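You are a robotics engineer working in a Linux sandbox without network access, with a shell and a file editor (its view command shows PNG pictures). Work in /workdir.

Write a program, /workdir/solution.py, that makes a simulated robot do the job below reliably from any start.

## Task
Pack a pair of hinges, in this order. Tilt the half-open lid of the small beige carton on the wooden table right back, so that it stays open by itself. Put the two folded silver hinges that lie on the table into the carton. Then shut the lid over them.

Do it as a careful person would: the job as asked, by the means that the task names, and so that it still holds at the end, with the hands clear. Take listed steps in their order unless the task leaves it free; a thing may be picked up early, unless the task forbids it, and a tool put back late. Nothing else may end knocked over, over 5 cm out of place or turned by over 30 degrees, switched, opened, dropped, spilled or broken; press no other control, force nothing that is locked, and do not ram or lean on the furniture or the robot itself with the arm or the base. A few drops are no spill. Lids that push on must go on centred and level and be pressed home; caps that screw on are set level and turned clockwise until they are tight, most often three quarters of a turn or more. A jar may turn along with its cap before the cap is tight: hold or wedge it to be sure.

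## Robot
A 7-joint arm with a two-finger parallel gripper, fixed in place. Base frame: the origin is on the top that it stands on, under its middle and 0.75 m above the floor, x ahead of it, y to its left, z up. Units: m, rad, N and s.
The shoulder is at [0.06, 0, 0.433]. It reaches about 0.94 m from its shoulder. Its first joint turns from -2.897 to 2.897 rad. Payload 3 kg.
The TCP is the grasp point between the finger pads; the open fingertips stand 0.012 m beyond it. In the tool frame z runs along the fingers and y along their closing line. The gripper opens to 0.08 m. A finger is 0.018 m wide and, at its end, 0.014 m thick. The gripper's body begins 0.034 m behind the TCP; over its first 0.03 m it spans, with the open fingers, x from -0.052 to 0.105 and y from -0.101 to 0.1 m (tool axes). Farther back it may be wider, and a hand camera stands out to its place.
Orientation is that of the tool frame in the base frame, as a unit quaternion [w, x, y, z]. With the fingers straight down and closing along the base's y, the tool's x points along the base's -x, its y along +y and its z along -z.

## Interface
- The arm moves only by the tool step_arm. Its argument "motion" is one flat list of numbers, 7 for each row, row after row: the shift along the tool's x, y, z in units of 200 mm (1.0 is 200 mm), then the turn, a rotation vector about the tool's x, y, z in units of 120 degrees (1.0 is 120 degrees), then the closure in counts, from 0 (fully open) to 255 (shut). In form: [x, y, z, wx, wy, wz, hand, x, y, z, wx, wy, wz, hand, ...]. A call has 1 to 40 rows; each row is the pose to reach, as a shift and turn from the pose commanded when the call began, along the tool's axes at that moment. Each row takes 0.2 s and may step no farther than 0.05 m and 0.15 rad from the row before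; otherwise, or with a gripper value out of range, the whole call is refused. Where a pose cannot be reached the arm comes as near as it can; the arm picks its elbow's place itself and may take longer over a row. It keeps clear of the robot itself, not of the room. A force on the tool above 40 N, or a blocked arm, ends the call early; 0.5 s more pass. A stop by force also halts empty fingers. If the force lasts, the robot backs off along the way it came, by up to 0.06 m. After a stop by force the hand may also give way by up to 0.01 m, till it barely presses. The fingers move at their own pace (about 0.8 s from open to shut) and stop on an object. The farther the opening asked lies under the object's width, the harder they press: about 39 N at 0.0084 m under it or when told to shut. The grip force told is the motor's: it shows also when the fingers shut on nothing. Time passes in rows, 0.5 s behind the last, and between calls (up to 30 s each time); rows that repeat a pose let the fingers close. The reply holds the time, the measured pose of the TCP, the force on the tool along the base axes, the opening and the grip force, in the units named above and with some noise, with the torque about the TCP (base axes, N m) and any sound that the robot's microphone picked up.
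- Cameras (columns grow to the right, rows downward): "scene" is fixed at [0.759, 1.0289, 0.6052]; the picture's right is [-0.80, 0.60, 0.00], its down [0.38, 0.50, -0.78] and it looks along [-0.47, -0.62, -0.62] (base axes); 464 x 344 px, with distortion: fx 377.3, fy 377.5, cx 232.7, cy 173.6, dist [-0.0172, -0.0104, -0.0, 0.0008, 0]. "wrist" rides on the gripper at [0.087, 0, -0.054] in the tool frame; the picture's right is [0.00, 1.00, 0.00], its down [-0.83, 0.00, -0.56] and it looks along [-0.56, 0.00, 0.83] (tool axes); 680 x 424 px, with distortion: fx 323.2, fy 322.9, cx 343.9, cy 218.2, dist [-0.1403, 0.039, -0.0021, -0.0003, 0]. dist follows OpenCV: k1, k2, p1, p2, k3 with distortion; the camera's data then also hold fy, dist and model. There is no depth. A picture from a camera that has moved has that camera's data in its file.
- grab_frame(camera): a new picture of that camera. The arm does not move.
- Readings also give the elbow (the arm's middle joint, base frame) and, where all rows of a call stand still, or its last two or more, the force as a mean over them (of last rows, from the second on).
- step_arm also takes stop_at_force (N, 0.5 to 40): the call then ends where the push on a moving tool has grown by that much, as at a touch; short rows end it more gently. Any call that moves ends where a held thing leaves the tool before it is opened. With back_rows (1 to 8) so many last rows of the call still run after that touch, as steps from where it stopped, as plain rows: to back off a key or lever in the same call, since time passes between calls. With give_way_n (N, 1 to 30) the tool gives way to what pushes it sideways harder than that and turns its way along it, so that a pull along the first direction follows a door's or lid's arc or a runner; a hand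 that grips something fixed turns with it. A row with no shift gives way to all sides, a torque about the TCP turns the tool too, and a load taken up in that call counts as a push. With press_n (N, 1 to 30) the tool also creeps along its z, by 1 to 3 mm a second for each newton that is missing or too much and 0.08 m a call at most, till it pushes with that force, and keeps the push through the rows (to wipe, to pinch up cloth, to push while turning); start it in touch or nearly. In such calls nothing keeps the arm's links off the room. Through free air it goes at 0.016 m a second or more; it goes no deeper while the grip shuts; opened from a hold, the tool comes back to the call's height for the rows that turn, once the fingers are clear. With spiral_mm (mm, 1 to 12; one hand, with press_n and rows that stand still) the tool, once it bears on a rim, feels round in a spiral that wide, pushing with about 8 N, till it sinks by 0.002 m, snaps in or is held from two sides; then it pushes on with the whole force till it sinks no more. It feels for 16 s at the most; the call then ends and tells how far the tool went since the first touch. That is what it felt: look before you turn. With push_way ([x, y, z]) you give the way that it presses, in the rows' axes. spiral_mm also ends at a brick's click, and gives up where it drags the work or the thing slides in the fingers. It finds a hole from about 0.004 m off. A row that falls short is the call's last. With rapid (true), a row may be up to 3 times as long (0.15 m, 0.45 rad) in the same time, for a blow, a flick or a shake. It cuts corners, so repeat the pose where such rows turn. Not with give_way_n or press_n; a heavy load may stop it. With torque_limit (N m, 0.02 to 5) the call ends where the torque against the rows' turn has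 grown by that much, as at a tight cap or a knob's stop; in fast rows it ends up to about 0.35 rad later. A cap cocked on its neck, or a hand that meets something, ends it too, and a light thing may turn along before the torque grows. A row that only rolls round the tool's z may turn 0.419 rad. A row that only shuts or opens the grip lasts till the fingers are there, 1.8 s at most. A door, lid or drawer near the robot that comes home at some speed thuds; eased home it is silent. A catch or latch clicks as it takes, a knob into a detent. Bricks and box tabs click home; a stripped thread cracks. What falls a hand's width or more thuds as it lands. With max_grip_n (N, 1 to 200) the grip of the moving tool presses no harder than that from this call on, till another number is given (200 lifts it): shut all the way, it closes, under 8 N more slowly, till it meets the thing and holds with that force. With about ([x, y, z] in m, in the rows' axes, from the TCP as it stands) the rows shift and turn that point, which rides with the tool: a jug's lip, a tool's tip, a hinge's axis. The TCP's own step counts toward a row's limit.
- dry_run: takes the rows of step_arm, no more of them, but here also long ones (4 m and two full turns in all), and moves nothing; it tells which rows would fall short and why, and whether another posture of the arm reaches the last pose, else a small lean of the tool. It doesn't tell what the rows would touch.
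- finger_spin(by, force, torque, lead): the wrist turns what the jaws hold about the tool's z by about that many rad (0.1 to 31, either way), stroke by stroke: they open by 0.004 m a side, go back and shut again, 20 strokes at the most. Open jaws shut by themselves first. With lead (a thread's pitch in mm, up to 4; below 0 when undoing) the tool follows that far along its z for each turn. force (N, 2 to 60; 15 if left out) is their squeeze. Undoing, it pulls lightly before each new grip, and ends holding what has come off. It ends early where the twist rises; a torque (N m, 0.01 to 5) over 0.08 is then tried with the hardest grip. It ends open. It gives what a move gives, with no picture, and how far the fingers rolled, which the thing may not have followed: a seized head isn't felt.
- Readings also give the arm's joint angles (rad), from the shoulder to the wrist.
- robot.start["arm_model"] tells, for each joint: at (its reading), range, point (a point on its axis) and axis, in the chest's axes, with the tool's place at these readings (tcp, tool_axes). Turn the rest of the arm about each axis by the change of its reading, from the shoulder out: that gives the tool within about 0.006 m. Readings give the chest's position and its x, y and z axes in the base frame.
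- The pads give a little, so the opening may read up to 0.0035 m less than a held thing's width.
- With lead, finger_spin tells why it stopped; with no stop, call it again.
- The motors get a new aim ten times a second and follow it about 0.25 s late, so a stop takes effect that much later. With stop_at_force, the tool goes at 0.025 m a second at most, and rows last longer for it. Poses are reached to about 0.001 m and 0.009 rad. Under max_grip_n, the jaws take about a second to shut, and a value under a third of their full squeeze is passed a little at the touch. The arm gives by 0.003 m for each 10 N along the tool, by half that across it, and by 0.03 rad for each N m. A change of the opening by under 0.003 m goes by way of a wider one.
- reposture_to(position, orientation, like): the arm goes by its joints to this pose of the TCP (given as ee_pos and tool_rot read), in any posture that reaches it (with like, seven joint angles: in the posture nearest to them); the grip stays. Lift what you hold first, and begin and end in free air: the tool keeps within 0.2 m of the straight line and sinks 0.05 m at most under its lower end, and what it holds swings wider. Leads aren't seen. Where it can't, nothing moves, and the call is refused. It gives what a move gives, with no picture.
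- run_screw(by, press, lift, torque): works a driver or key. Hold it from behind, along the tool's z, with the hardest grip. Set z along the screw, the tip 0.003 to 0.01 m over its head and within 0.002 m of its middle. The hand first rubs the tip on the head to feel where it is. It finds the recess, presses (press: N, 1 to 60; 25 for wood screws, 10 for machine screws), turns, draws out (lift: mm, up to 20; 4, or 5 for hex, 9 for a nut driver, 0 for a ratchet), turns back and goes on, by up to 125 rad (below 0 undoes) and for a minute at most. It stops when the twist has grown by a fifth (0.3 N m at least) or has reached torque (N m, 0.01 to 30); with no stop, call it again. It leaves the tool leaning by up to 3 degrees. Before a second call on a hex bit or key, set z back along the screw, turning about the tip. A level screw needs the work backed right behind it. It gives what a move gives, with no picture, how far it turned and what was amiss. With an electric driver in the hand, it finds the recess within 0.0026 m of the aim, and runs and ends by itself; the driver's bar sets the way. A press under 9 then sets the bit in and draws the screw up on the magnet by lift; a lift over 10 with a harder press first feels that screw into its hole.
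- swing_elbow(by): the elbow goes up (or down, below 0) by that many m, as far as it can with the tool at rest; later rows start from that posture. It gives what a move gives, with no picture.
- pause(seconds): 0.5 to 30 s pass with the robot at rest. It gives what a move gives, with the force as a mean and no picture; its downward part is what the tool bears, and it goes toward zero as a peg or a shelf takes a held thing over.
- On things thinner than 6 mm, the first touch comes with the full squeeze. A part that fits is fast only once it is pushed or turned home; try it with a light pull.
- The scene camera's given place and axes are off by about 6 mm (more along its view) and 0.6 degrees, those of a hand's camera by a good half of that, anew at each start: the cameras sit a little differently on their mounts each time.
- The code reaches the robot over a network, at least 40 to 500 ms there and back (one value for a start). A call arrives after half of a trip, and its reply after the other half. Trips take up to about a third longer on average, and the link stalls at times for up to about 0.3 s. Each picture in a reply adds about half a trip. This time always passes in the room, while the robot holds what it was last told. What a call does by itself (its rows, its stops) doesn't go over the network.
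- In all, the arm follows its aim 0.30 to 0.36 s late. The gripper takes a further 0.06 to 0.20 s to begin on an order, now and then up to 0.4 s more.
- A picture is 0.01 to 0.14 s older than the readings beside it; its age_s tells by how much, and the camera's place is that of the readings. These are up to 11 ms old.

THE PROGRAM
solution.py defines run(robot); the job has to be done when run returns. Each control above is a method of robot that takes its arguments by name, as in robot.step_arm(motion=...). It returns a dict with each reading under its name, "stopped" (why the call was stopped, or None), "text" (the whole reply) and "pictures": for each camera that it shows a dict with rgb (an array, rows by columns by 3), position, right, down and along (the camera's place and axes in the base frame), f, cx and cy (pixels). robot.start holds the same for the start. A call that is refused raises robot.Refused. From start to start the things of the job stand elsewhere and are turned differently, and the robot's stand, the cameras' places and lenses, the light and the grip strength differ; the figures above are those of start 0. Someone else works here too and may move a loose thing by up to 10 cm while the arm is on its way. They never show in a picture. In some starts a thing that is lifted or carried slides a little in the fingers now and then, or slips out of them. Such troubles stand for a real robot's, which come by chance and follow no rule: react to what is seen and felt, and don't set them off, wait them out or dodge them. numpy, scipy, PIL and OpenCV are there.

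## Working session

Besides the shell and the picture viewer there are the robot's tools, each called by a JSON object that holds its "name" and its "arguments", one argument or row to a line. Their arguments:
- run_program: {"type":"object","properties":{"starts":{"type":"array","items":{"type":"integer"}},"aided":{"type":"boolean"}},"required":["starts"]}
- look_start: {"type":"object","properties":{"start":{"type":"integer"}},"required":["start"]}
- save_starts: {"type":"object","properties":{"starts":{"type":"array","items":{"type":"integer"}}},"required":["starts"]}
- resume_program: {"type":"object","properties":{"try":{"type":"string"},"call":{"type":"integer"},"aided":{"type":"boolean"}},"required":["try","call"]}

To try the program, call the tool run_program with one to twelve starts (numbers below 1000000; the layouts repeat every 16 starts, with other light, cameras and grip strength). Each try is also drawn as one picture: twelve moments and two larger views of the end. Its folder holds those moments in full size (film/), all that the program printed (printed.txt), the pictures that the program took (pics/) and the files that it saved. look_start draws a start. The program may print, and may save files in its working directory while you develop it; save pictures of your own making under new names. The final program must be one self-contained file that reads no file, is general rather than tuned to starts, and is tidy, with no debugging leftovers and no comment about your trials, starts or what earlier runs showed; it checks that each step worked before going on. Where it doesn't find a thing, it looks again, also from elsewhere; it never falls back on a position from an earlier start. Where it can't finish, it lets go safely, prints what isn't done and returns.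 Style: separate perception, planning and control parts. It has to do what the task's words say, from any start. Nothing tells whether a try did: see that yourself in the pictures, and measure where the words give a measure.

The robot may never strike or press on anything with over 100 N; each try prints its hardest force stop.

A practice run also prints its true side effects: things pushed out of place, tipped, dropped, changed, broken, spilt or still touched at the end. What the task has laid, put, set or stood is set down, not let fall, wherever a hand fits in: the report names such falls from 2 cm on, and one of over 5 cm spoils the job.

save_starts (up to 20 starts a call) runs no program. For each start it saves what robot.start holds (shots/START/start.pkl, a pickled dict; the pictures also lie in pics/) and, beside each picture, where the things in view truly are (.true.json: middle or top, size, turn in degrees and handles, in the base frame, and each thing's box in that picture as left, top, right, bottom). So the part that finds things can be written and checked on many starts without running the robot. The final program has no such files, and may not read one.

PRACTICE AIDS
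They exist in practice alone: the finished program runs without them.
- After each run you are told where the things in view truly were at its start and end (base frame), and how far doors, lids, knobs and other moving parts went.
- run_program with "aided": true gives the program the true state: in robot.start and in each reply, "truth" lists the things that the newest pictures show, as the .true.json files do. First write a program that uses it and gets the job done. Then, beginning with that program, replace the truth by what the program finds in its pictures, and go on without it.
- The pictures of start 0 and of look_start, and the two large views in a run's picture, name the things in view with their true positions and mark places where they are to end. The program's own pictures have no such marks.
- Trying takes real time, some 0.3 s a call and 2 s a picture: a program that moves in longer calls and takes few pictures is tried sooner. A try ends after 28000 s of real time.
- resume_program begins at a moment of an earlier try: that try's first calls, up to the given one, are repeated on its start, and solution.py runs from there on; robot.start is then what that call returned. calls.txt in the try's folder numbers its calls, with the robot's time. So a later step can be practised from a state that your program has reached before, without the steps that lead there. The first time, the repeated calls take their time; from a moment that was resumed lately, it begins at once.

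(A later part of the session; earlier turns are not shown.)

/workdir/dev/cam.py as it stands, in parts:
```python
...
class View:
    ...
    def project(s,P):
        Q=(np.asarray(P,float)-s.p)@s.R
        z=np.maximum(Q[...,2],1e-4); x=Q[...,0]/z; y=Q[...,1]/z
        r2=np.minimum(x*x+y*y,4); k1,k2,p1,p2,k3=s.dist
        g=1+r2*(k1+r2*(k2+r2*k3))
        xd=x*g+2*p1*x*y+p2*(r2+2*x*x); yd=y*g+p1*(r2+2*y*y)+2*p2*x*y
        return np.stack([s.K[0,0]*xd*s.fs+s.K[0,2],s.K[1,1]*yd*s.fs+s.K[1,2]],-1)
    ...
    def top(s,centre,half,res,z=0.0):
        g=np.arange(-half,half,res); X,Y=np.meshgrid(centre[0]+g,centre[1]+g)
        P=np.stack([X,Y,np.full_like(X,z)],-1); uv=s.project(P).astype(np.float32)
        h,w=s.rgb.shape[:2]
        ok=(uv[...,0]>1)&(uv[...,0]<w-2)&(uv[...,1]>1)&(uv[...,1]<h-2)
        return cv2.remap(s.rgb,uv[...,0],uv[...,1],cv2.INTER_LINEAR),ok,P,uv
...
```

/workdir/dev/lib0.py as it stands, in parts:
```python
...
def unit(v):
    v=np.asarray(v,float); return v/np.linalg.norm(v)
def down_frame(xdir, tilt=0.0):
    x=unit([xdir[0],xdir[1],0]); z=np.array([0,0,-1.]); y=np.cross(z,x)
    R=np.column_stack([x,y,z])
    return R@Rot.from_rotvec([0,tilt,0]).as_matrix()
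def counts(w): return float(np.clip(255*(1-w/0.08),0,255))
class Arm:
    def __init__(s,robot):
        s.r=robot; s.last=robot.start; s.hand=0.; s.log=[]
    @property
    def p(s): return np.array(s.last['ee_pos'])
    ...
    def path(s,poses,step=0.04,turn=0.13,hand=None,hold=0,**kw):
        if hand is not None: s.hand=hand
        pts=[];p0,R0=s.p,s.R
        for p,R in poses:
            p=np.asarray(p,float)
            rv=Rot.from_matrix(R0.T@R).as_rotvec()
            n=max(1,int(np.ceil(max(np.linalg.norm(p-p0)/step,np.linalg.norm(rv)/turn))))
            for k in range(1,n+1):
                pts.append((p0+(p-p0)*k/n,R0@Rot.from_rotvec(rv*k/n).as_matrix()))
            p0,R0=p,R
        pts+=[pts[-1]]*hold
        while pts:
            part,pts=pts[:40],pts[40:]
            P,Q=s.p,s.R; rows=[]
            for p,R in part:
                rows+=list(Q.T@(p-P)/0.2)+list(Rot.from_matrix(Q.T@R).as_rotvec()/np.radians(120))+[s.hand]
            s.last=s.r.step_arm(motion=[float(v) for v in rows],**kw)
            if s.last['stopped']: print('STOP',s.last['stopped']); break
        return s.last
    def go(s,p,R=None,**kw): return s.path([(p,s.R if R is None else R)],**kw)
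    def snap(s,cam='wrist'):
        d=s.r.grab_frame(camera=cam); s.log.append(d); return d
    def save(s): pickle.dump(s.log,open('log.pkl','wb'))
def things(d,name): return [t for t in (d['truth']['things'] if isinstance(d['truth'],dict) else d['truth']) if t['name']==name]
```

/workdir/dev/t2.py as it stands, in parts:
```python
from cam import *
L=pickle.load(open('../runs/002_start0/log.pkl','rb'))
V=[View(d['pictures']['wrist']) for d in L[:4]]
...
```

```bash
cd /workdir; python3 - <<'E'
s=open('dev/lib0.py').read()
s=s.replace("s.log=[]\n","s.log=[]; s.cp,s.cR=s.p,s.R\n",1)
s=s.replace("pts=[];p0,R0=s.p,s.R","pts=[];p0,R0=s.cp,s.cR")
s=s.replace("P,Q=s.p,s.R; rows=[]","P,Q=s.cp,s.cR; rows=[]")
s=s.replace("if s.last['stopped']: print('STOP',s.last['stopped']); break","s.cp,s.cR=part[-1]\n            if s.last['stopped']: print('STOP',s.last['stopped']); s.cp,s.cR=s.p,s.R; break")
s=s.replace("s.R if R is None","s.cR if R is None")
s=s.replace("    def snap(","""    def dry(s,poses):
        P,Q=s.cp,s.cR; rows=[]
        for p,R in poses:
            rows+=list(Q.T@(p-P)/0.2)+list(Rot.from_matrix(Q.T@R).as_rotvec()/np.radians(120))+[s.hand]
        return s.r.dry_run(motion=[float(v) for v in rows])
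    def snap(""")
open('dev/lib0.py','w').write(s)
E
cat > dev/e4.py <<'E'
def run(robot):
    a=Arm(robot); Z=np.array([0,0,1.]); u=unit([1,1,0]); v=unit([-1,1,0])
    def carton():
        c=[t for t in things(a.snap(),'hinge carton') if 'top' in t][0]
        return np.array([*c['top'][:2],0.0])+u*0.001-v*0.0005
    def rep(tag):
        d=a.last
        l=things(d,'carton lid'); c=things(d,'hinge carton'); h=things(d,'butt hinge')
        e=a.p-a.cp
        print(tag,'err',np.round(np.array([e@u,e@v,e[2]])*1000,1),'%.3f'%Rot.from_matrix(a.R.T@a.cR).magnitude(),'F',d['contact_force'],'w',d['gripper_width'],'lid',[x['now'] for x in l],[(x.get('top'),x['yaw']) for x in c if 'top' in x],[(x['centre'],x['yaw'],x['tilt']) for x in h if np.linalg.norm(x['centre']-a.p)<0.1],[l for l in d['text'].split('\n') if 'sound' in l])
    C=carton(); H=things(robot.start,'butt hinge')
    for p,R in [(np.array([0.6,0.62,0.012]),down_frame(-u)),(np.array([0.25,0.0,0.012]),down_frame([-1,0])),(np.array([0.4,0.3,0.1]),down_frame([-1,0]))]:
        d=a.dry([(p+Z*0.1,R),(p,R)]); print({k:x for k,x in d.items() if k!='truth'})
    piv=C-v*0.017+Z*0.027
    D=lambda t:v*np.cos(np.radians(t))+Z*np.sin(np.radians(t))
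    N=lambda t:D(t-90)
    def pose(t,r):
        z=-D(t); x=-u; R=np.column_stack([x,np.cross(z,x),z])
        return piv+D(t)*r+N(t)*0.003,R
    a.path([pose(65,0.12),pose(65,0.06)],hand=counts(0.022),hold=1); a.snap()
    a.path([pose(65,0.030)],hold=1); rep('at')
    a.path([pose(65,0.030)],hand=255,hold=5,max_grip_n=8); rep('shut')
    a.path([pose(65,0.0285)],hold=2); rep('press')
    for t0 in (65,83,101):
        a.path([pose(t,0.0285) for t in np.arange(t0+3,t0+19,3)],hold=2); rep('turn')
    a.path([pose(119,0.030)],hand=counts(0.02),hold=3); rep('open')
    a.path([pose(119,0.06)]); rep('out')
    R=down_frame(-u); a.go(C+Z*0.10,R,hand=255,max_grip_n=200); C=carton(); piv=C-v*0.017+Z*0.027
    tip=lambda t:piv+D(t)*0.0325+N(t)*0.0075+Z*0.0115
    a.go(tip(115)+Z*0.01,R); 
    for t0 in (115,133):
        a.path([(tip(t),R) for t in np.arange(t0,t0+21,3)],hold=1); rep('press')
    a.go(C+Z*0.12,R,hold=1); rep('up')
    for k,h in enumerate(H):
        c=np.array([*h['centre'][:2],0]); y=np.radians(h['yaw']+90); s=np.array([np.cos(y),np.sin(y),0])
        if k==0 and s@u<0: s=-s
        if k==1 and s@u>0: s=-s
        phi=np.radians(12)
        R=down_frame(s,phi); 
        edge=c-s*0.0375+Z*0.0008
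        g=edge-R@np.array([-0.009,0,0.012])
        a.path([(a.cp*[1,1,0]+Z*0.12,a.cR),(C+Z*0.12,down_frame(v)),(g+Z*0.1,R),(g+Z*0.04,R)],hand=counts(0.036),hold=1); a.snap(); rep('hover')
        a.go(g,R,hold=2,step=0.015); rep('down'); a.snap()
        a.go(g,R,hand=255,hold=3); rep('grip')
        a.go(g+Z*0.08,R,hold=1); rep('lift'); a.snap()
        C=carton()
        s2=u if k==0 else -u
        al=np.radians(27 if k==0 else 23)
        R2=down_frame(s2,phi-al)
        free=R.T@(c+s*0.0375-g)
        g2=C+s2*0.040+Z*(0.002+0.005*k)-R2@free
        a.path([(C+Z*0.12,down_frame(v)),(g2+Z*0.07,R2),(g2+Z*0.04,R2)],hold=1); a.snap(); rep('over')
        a.go(g2,R2,hold=2,step=0.01); rep('in'); a.snap(); a.snap('scene')
        a.go(g2,R2,hand=counts(0.028),hold=4); rep('rel')
        a.go(g2+Z*0.07,R2,hold=1); rep('up'); a.snap()
    C=carton(); piv=C-v*0.017+Z*0.027
    R=down_frame(v)
    a.go(C+Z*0.12-v*0.07,R,hand=255); a.snap()
    P=lambda vv,z:(C+v*(vv-0.009)+Z*(z+0.012),R)
    a.path([P(-0.056,0.03)],hold=1); rep('behind')
    for vv,z in [(-0.045,0.034),(-0.035,0.04),(-0.025,0.045),(-0.015,0.048),(-0.005,0.047),(0.003,0.043),(0.009,0.037),(0.013,0.033),(0.014,0.030),(0.014,0.028),(0.014,0.027)]:
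        a.path([P(vv,z)],step=0.004,hold=1); rep('close')
    a.go(C+Z*0.12,R,hold=1); rep('up'); a.snap()
    a.save()
E
cat dev/lib0.py dev/e4.py > solution.py
```

```text
(no output)
```

{"name": "run_program", "arguments": {
  "starts": [3],
  "aided": true
}}

```text
start 3: the program ran to its end; ended at 130 s after 69 calls; force stops 0; side effects: none; picture: runs/005_start3/film.png
truly, at the start (base frame, m): carton lid middle [0.431, 0.347, 0.045], turned to 65.0 degrees (shut 0.0, open 150.0); butt hinge middle [0.609, 0.51, 0.003], turned -57.0 degrees; hinge carton top [0.424, 0.354, 0.001], turned -135.0 degrees; butt hinge middle [0.353, 0.452, 0.003], turned 149.0 degrees; hinge leaf middle [0.354, 0.451, 0.005], turned to 180.0 degrees (shut 180.0, open 0.0); hinge carton middle [0.424, 0.354, 0.014], turned -135.0 degrees; hinge leaf middle [0.608, 0.511, 0.005], turned to 180.0 degrees (shut 180.0, open 0.0)
truly, at the end (base frame, m): carton lid middle [0.445, 0.332, 0.037], turned to 150.0 degrees (shut 0.0, open 150.0); butt hinge middle [0.609, 0.51, 0.003], turned -57.0 degrees; hinge carton top [0.421, 0.356, 0.001], turned -135.0 degrees; hinge carton middle [0.421, 0.356, 0.014], turned -135.0 degrees; twin electrodes middle [0.561, 0.005, 0.135], slid to -0.0 (shut 0.0, open 0.031); welding shuttle middle [0.507, 0.002, 0.028], slid to 0.0 (shut 0.0, open 0.105); hinge leaf middle [0.608, 0.511, 0.005], turned to 180.0 degrees (shut 180.0, open 0.0)
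truly, parts that move: carton lid turns from 0 (shut) to 150 (open) degrees: 65 at the start, 64.9 to 150 on the way, 150 at the end; hinge leaf turns from 180 (shut) to 0 (open) degrees: 180 at the start, 180 to 180 on the way, 180 at the end; hinge leaf turns from 180 (shut) to 0 (open) degrees: 180 at the start, 180 to 180 on the way, 180 at the end; welding shuttle slides from 0 (shut) to 105 (open) mm: 0 at the start, 0 to 0 on the way, 0 at the end; twin electrodes slides from 0 (shut) to 31 (open) mm: -0 at the start, -0 to -0 on the way, -0 at the end; bench welder main switch turns from 0 (shut) to 90 (open) degrees: 0 at the start, 0 to 0 on the way, 0 at the end; hinge leaf turns from 180 (shut) to 0 (open) degrees: 180 at the start, 180 to 180 on the way, 180 at the end; bench welder heat dial turns from -50 (shut) to 50 (open) degrees: 0 at the start, 0 to 0 on the way, 0 at the end
, -135.0)] [] []
lift err [-57.5   4.3  23.2] 0.500 F [-0.2, -0.3, -0.3] w 0.0 lid [150.0] [([0.421, 0.356, 0.001], -135.0)] [] []
over err [ -39.9 -105.    35.8] 0.501 F [-0.6, 0.5, -0.6] w 0.0 lid [150.0] [([0.421, 0.356, 0.001], -135.0)] [] []
in err [ -41.8 -106.6   36. ] 0.501 F [-0.6, 0.0, 0.5] w 0.0 lid [150.0] [([0.421, 0.356, 0.001], -135.0)] [] []
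rel err [ -41.8 -106.6   36. ] 0.501 F [0.1, -0.3, -0.4] w 0.0282 lid [150.0] [] [] []
up err [ -39.3 -103.1   38.3] 0.501 F [-0.9, -0.2, -0.5] w 0.0282 lid [150.0] [] [] []
hover err [-108.8  -90.9   27.7] 0.500 F [-0.3, -0.1, 0.6] w 0.036 lid [150.0] [] [] []
down err [-110.6  -93.2   28.1] 0.498 F [0.1, 0.5, -0.6] w 0.036 lid [150.0] [([0.421, 0.356, 0.001], -135.0)] [] []
grip err [-110.6  -93.2   28.2] 0.498 F [0.3, -0.5, -0.2] w 0.0 lid [150.0] [([0.421, 0.356, 0.001], -135.0)] [] []
lift err [-107.5  -87.    27.1] 0.498 F [0.2, 0.3, -0.4] w 0.0 lid [150.0] [([0.421, 0.356, 0.001], -135.0)] [] []
over err [-43.7 -88.9  34.3] 0.502 F [0.2, 0.0, 0.9] w 0.0 lid [150.0] [([0.421, 0.356, 0.001], -135.0)] [] []
in err [-45.6 -91.1  33.6] 0.501 F [-0.2, 1.3, -0.3] w 0.0 lid [150.0] [([0.421, 0.356, 0.001], -135.0)] [] []
rel err [-45.5 -91.1  33.6] 0.501 F [0.2, -0.6, -0.3] w 0.0279 lid [150.0] [([0.421, 0.356, 0.001], -135.0)] [] []
up err [-44.  -85.8  33.1] 0.501 F [-0.5, 0.4, -0.1] w 0.0279 lid [150.0] [([0.421, 0.356, 0.001], -135.0)] [] []
behind err [-13.4 -92.3  37.4] 0.500 F [-0.2, 0.6, -0.5] w 0.0 lid [150.0] [] [] []
close err [-17.  -93.4  36.9] 0.500 F [0.4, 0.5, -0.2] w 0.0 lid [150.0] [] [] []
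close err [-22.1 -94.5  36.7] 0.500 F [-0.4, 0.6, 0.0] w 0.0 lid [150.0] [] [] []
close err [-26.3 -95.6  35.8] 0.500 F [0.7, -0.4, 0.1] w 0.0 lid [150.0] [] [] []
close err [-31.6 -96.1  35.6] 0.500 F [0.7, 0.0, -0.2] w 0.0 lid [150.0] [] [] []
close err [-37.1 -97.6  35.6] 0.500 F [0.6, -0.3, 0.9] w 0.0 lid [150.0] [] [] []
close err [-39.6 -99.1  35.6] 0.500 F [-0.9, 0.2, 0.0] w 0.0 lid [150.0] [] [] []
close err [-43.  -99.5  35.1] 0.500 F [0.3, 0.7, 0.0] w 0.0 lid [150.0] [] [] []
close err [ -45.2 -100.    35.2] 0.500 F [-1.1, -1.0, 0.8] w 0.0 lid [150.0] [] [] []
close err [ -46.  -100.9   35.2] 0.500 F [0.7, -0.2, 0.6] w 0.0 lid [150.0] [] [] []
close err [ -46.  -100.9   35.2] 0.500 F [-0.4, -0.7, 0.4] w 0.0 lid [150.0] [] [] []
close err [ -46.  -100.6   35. ] 0.500 F [-0.4, 0.7, -0.1] w 0.0 lid [150.0] [] [] []
up err [-40.7 -96.3  35. ] 0.500 F [-0.5, 0.3, 0.2] w 0.0 lid [150.0] [] [] []
```

```bash
cd /workdir; d=$(ls -d runs/* | tail -1); echo $d; head -3 $d/printed.txt | cut -c1-900;  sed -n '4,36p' $d/printed.txt | cut -c1-200
```

```text
runs/005_start3
{'stopped': None, 'text': 'would fall short: row 1, 2 (row 1: the arm is stretched; short by 0.024 m and 0.035 rad; no clear posture reaches the last pose from here)', 'would fall short': 'row 1, 2 (row 1: the arm is stretched; short by 0.024 m and 0.035 rad; no clear posture reaches the last pose from here)', 'pictures': {}}
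{'stopped': None, 'text': 'would fall short: row 1, 2 (row 1: joint 4 at its end (1 is at the shoulder); short by 0.154 m and 0.0 rad; no clear posture reaches the last pose from here; it does with the tool turned by [-0.192, 0.192, 0.0] rad about the base axes)', 'would fall short': 'row 1, 2 (row 1: joint 4 at its end (1 is at the shoulder); short by 0.154 m and 0.0 rad; no clear posture reaches the last pose from here; it does with the tool turned by [-0.192, 0.192, 0.0] rad about the base axes)', 'pictures': {}}
{'stopped': None, 'text': 'every row is in reach', 'every row is in reach': '', 'pictures': {}}
at err [ 1.3 -0.9  1. ] 0.005 F [0.6, 1.0, -0.6] w 0.0219 lid [65.0] [([0.424, 0.354, 0.001], -135.0)] [] []
shut err [ 1.1 -0.9  1. ] 0.005 F [-0.2, 0.0, 0.1] w 0.0081 lid [64.9] [([0.424, 0.354, 0.002], -135.0)] [] []
press err [ 1.3 -0.1  2.1] 0.005 F [0.6, 0.3, 2.4] w 0.0081 lid [65.2] [([0.424, 0.354, 0.001], -135.0)] [] []
turn err [1.1 0.6 2.1] 0.005 F [-0.4, -0.1, 3.8] w 0.0081 lid [83.6] [([0.423, 0.354, 0.001], -135.0)] [] []
turn err [ 0.8 -0.4  2. ] 0.005 F [0.3, 0.2, 5.7] w 0.0081 lid [102.7] [([0.423, 0.354, 0.001], -135.0)] [] []
turn err [ 0.8 -0.4  1. ] 0.004 F [0.4, 0.3, 4.4] w 0.0081 lid [122.2] [([0.422, 0.355, 0.001], -135.0)] [] []
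open err [ 0.8  0.3 -0.3] 0.004 F [0.5, 0.5, 0.3] w 0.0203 lid [122.3] [([0.422, 0.355, 0.001], -135.0)] [] []
out err [ 0.1  0.1 -0. ] 0.004 F [-0.1, 0.2, 0.2] w 0.0203 lid [122.3] [([0.422, 0.355, 0.001], -135.0)] [] []
press err [-0.4 -0.3 -0.2] 0.002 F [0.0, 0.4, 0.8] w 0.0001 lid [138.8] [([0.421, 0.356, 0.001], -135.0)] [] []
press err [-0.1 -0.3 -0.5] 0.002 F [-0.7, -0.6, -0.6] w 0.0001 lid [150.0] [([0.421, 0.356, 0.003], -135.0)] [] []
up err [-0.3 -0.9  0. ] 0.002 F [-0.1, 0.3, -0.1] w 0.0001 lid [150.0] [([0.421, 0.356, 0.001], -135.0)] [] []
hover err [-59.4   2.9  61.2] 0.493 F [-0.3, 0.1, -0.6] w 0.0359 lid [150.0] [([0.421, 0.356, 0.001], -135.0)] [] []
down err [-59.7   2.4  61.2] 0.493 F [-1.5, 0.0, 0.2] w 0.0359 lid [150.0] [([0.421, 0.356, 0.001], -135.0)] [] []
grip err [-59.7   2.3  61.2] 0.501 F [-0.9, 0.1, 0.1] w 0.0 lid [150.0] [([0.421, 0.356, 0.001], -135.0)] [] []
lift err [-57.5   4.3  23.2] 0.500 F [-0.2, -0.3, -0.3] w 0.0 lid [150.0] [([0.421, 0.356, 0.001], -135.0)] [] []
over err [ -39.9 -105.    35.8] 0.501 F [-0.6, 0.5, -0.6] w 0.0 lid [150.0] [([0.421, 0.356, 0.001], -135.0)] [] []
in err [ -41.8 -106.6   36. ] 0.501 F [-0.6, 0.0, 0.5] w 0.0 lid [150.0] [([0.421, 0.356, 0.001], -135.0)] [] []
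rel err [ -41.8 -106.6   36. ] 0.501 F [0.1, -0.3, -0.4] w 0.0282 lid [150.0] [] [] []
up err [ -39.3 -103.1   38.3] 0.501 F [-0.9, -0.2, -0.5] w 0.0282 lid [150.0] [] [] []
hover err [-108.8  -90.9   27.7] 0.500 F [-0.3, -0.1, 0.6] w 0.036 lid [150.0] [] [] []
down err [-110.6  -93.2   28.1] 0.498 F [0.1, 0.5, -0.6] w 0.036 lid [150.0] [([0.421, 0.356, 0.001], -135.0)] [] []
grip err [-110.6  -93.2   28.2] 0.498 F [0.3, -0.5, -0.2] w 0.0 lid [150.0] [([0.421, 0.356, 0.001], -135.0)] [] []
lift err [-107.5  -87.    27.1] 0.498 F [0.2, 0.3, -0.4] w 0.0 lid [150.0] [([0.421, 0.356, 0.001], -135.0)] [] []
over err [-43.7 -88.9  34.3] 0.502 F [0.2, 0.0, 0.9] w 0.0 lid [150.0] [([0.421, 0.356, 0.001], -135.0)] [] []
in err [-45.6 -91.1  33.6] 0.501 F [-0.2, 1.3, -0.3] w 0.0 lid [150.0] [([0.421, 0.356, 0.001], -135.0)] [] []
rel err [-45.5 -91.1  33.6] 0.501 F [0.2, -0.6, -0.3] w 0.0279 lid [150.0] [([0.421, 0.356, 0.001], -135.0)] [] []
up err [-44.  -85.8  33.1] 0.501 F [-0.5, 0.4, -0.1] w 0.0279 lid [150.0] [([0.421, 0.356, 0.001], -135.0)] [] []
behind err [-13.4 -92.3  37.4] 0.500 F [-0.2, 0.6, -0.5] w 0.0 lid [150.0] [] [] []
close err [-17.  -93.4  36.9] 0.500 F [0.4, 0.5, -0.2] w 0.0 lid [150.0] [] [] []
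close err [-22.1 -94.5  36.7] 0.500 F [-0.4, 0.6, 0.0] w 0.0 lid [150.0] [] [] []
close err [-26.3 -95.6  35.8] 0.500 F [0.7, -0.4, 0.1] w 0.0 lid [150.0] [] [] []
close err [-31.6 -96.1  35.6] 0.500 F [0.7, 0.0, -0.2] w 0.0 lid [150.0] [] [] []
close err [-37.1 -97.6  35.6] 0.500 F [0.6, -0.3, 0.9] w 0.0 lid [150.0] [] [] []
```

```bash
cd /workdir/dev; cat > t3.py <<'E'
from cam import *
out=[]
for i in (0,10,15,5,12,13):
    d=pickle.load(open(f'../shots/{i}/start.pkl','rb')); w=View(d['pictures']['scene'])
    im=cv2.resize(w.rgb,None,fx=1.4,fy=1.4,interpolation=cv2.INTER_CUBIC).copy()
    def line(a,b,c=(255,255,0)):
        p=w.project(np.array([a,b]))*1.4; cv2.line(im,tuple(p[0].astype(int)),tuple(p[1].astype(int)),c,1)
    for z in (0.07,0.10):
        P=[(0.18,-0.12,z),(0.18,0.12,z),(-0.15,0.12,z),(-0.15,-0.12,z)]
        for k in range(4): line(P[k],P[k-1],(255,255,0) if z>0.08 else (0,255,255))
    e={0:(0.561,0.005),10:(0.525,-0.03),15:(0.4,-0.393),5:(0.561,0.005),12:(0.4,-0.393),13:(0.561,0.005)}[i]
    for z in (0,0.1,0.2,0.3): line((*e,z),(*e,z+0.05),(255,0,255))
    out.append(im)
cv2.imwrite('m.png',np.vstack([np.hstack(out[:3]),np.hstack(out[3:])])[...,::-1])
E
python3 t3.py
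```

```text
(no output)
```

View /workdir/dev/m.png

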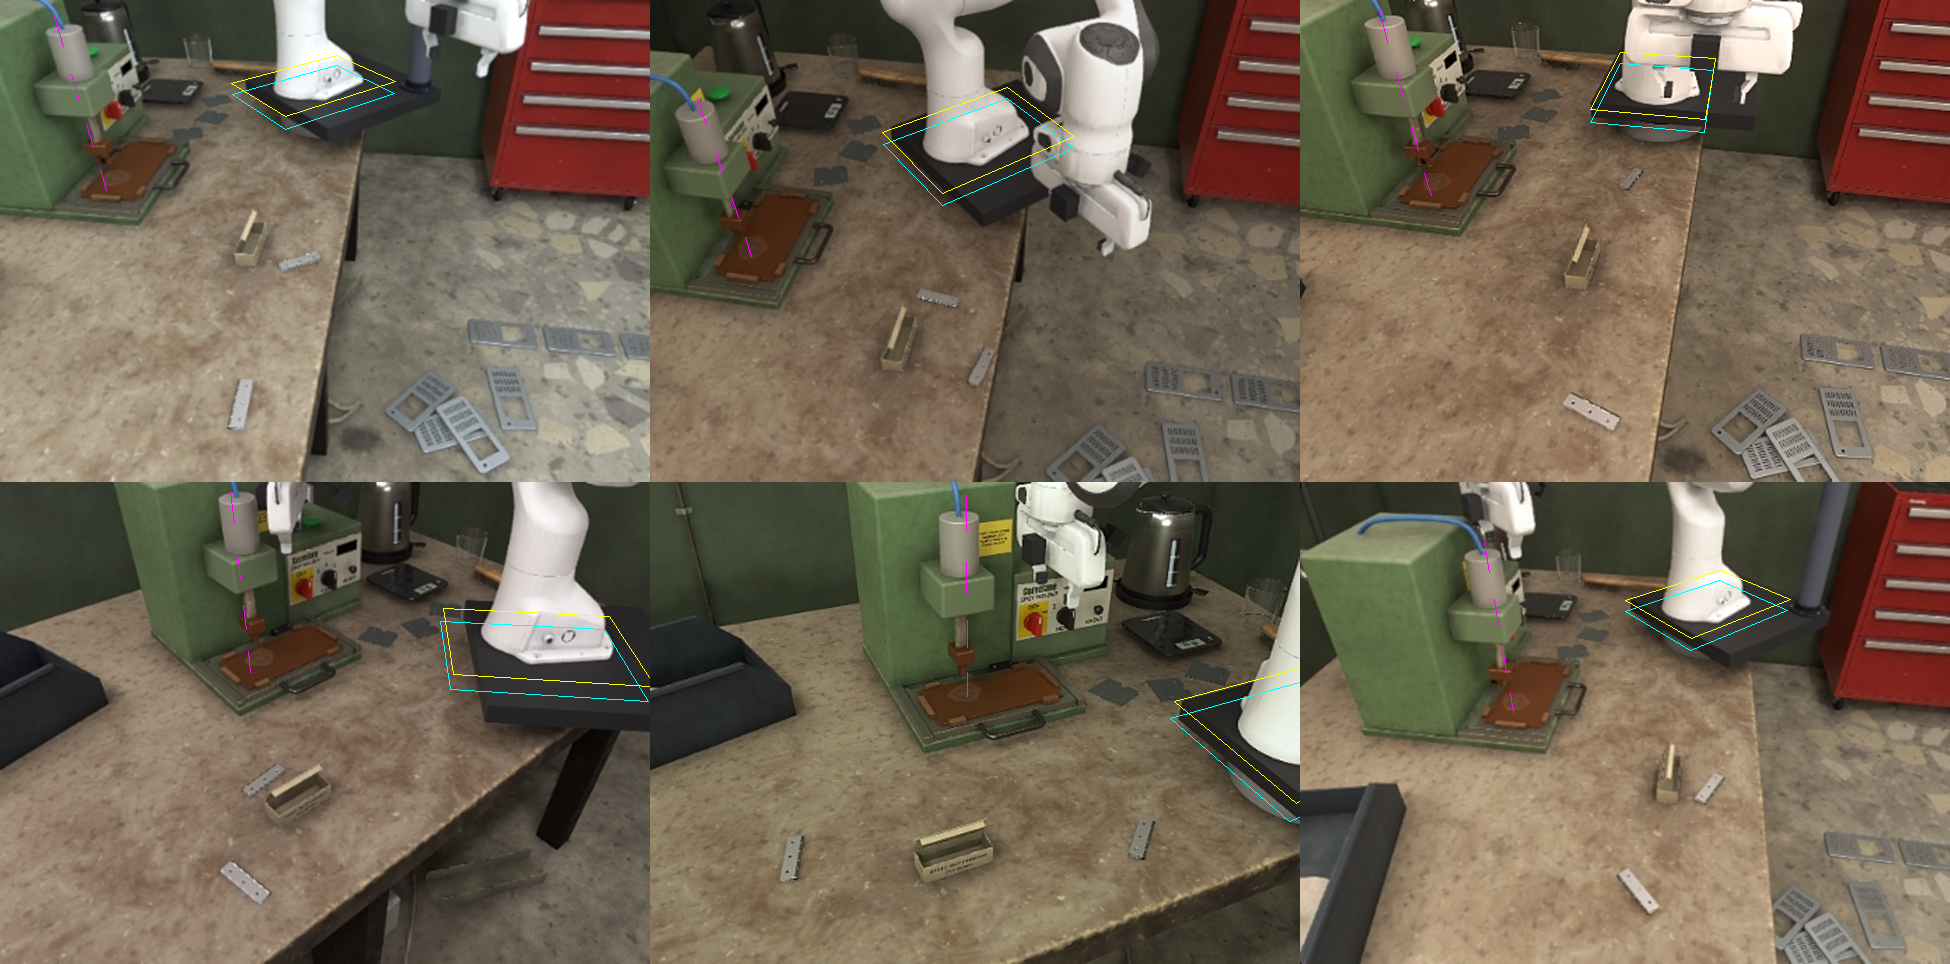

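```bash
cd /workdir/dev; cat > t4.py <<'E'
from cam import *
def tri(obs):
    V={i:View(pickle.load(open(f'../shots/{i}/start.pkl','rb'))['pictures']['scene']) for i in obs}
    s=least_squares(lambda P:np.concatenate([V[i].project(P)-np.array(p)/1.4 for i,p in obs.items()]),[0.1,0.1,0.1]); print(np.round(s.x,3),np.round(s.fun,1))
tri({0:(326,123),10:(328,209),5:(487,222),13:(429,173),15:(455,114)})
tri({0:(327,139),10:(330,224),5:(485,241),13:(429,186),15:(453,130)})
tri({0:(246,74),10:(242,124),15:(301,106),5:(466,119),13:(329,127)})
tri({0:(420,88),13:(508,127)})
E
python3 t4.py; grep -o '"name": "[a-z ]*"' ../shots/*/pics/*.true.json -h | sort | uniq -c
```

```text
[0.145 0.208 0.104] [-2.5  1.4  4.2  0.7 -3.7  1.8  2.9 -5.1 -3.  -0.4]
[0.141 0.21  0.068] [-2.   1.   4.1  0.3 -3.8  1.7  2.4 -3.7 -2.9 -0.8]
[ 0.149 -0.116  0.104] [-2.2  3.6  2.6  2.5 -4.2 -3.2 -5.   5.   5.2 -9.3]
[-0.24   0.119  0.055] [-0.4  1.5  0.4 -1.5]
      8 "name": "bench welder counter reset button"
     12 "name": "bench welder heat dial"
     12 "name": "bench welder main switch"
      8 "name": "bench welder weld button"
     64 "name": "butt hinge"
     32 "name": "carton lid"
     58 "name": "hinge carton"
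     44 "name": "hinge leaf"
     20 "name": "steel flap blank"
     16 "name": "twin electrodes"
     16 "name": "welding shuttle"
```

```bash
cd /workdir/dev; cat > t5.py <<'E'
from cam import *
import json,glob
rows=[]
def feats(im):
    L=np.log(cv2.GaussianBlur(im.astype(np.float32),(0,0),1.0)+8)
    a=L[...,2]-L[...,0]; b=L[...,1]-0.5*(L[...,0]+L[...,2])
    return a,b,L.mean(-1)
import matplotlib
E
python3 -c "import matplotlib" ; cat > t5.py <<'E'
from cam import *
import json,glob
def feats(im):
    L=np.log(cv2.GaussianBlur(im.astype(np.float32),(0,0),1.0)+8)
    a=L[...,2]-L[...,0]; b=L[...,1]-0.5*(L[...,0]+L[...,2])
    return a,b,L.mean(-1)
out=[]
items=[]
for i,c in [(0,'wrist'),(2,'wrist'),(3,'wrist'),(7,'wrist'),(5,'scene'),(12,'scene')]:
    d=pickle.load(open(f'../shots/{i}/start.pkl','rb')); t=json.load(open(f'../shots/{i}/pics/000_{c}.true.json'))['things']
    items.append((d['pictures'][c],[x for x in t if 'top' in x][0]['top']))
L=pickle.load(open('../runs/002_start0/log.pkl','rb'))
items+=[(L[k]['pictures']['wrist'],[0.424,0.354]) for k in (0,3)]
for pic,C in items:
    im,ok,P,uv=View(pic).top(C,0.18,0.0015,0.01)
    a,b,l=feats(im); a-=np.median(a[ok]); b-=np.median(b[ok])
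    g=lambda x:np.repeat(np.clip(128+x,0,255).astype(np.uint8)[...,None],3,-1)
    out.append(np.vstack([im,g(a*400),g(b*1200)]))
cv2.imwrite('m.png',np.hstack(out)[...,::-1])
E
python3 t5.py
```

```text
Traceback (most recent call last):
  File "<string>", line 1, in <module>
    import matplotlib
ModuleNotFoundError: No module named 'matplotlib'
```

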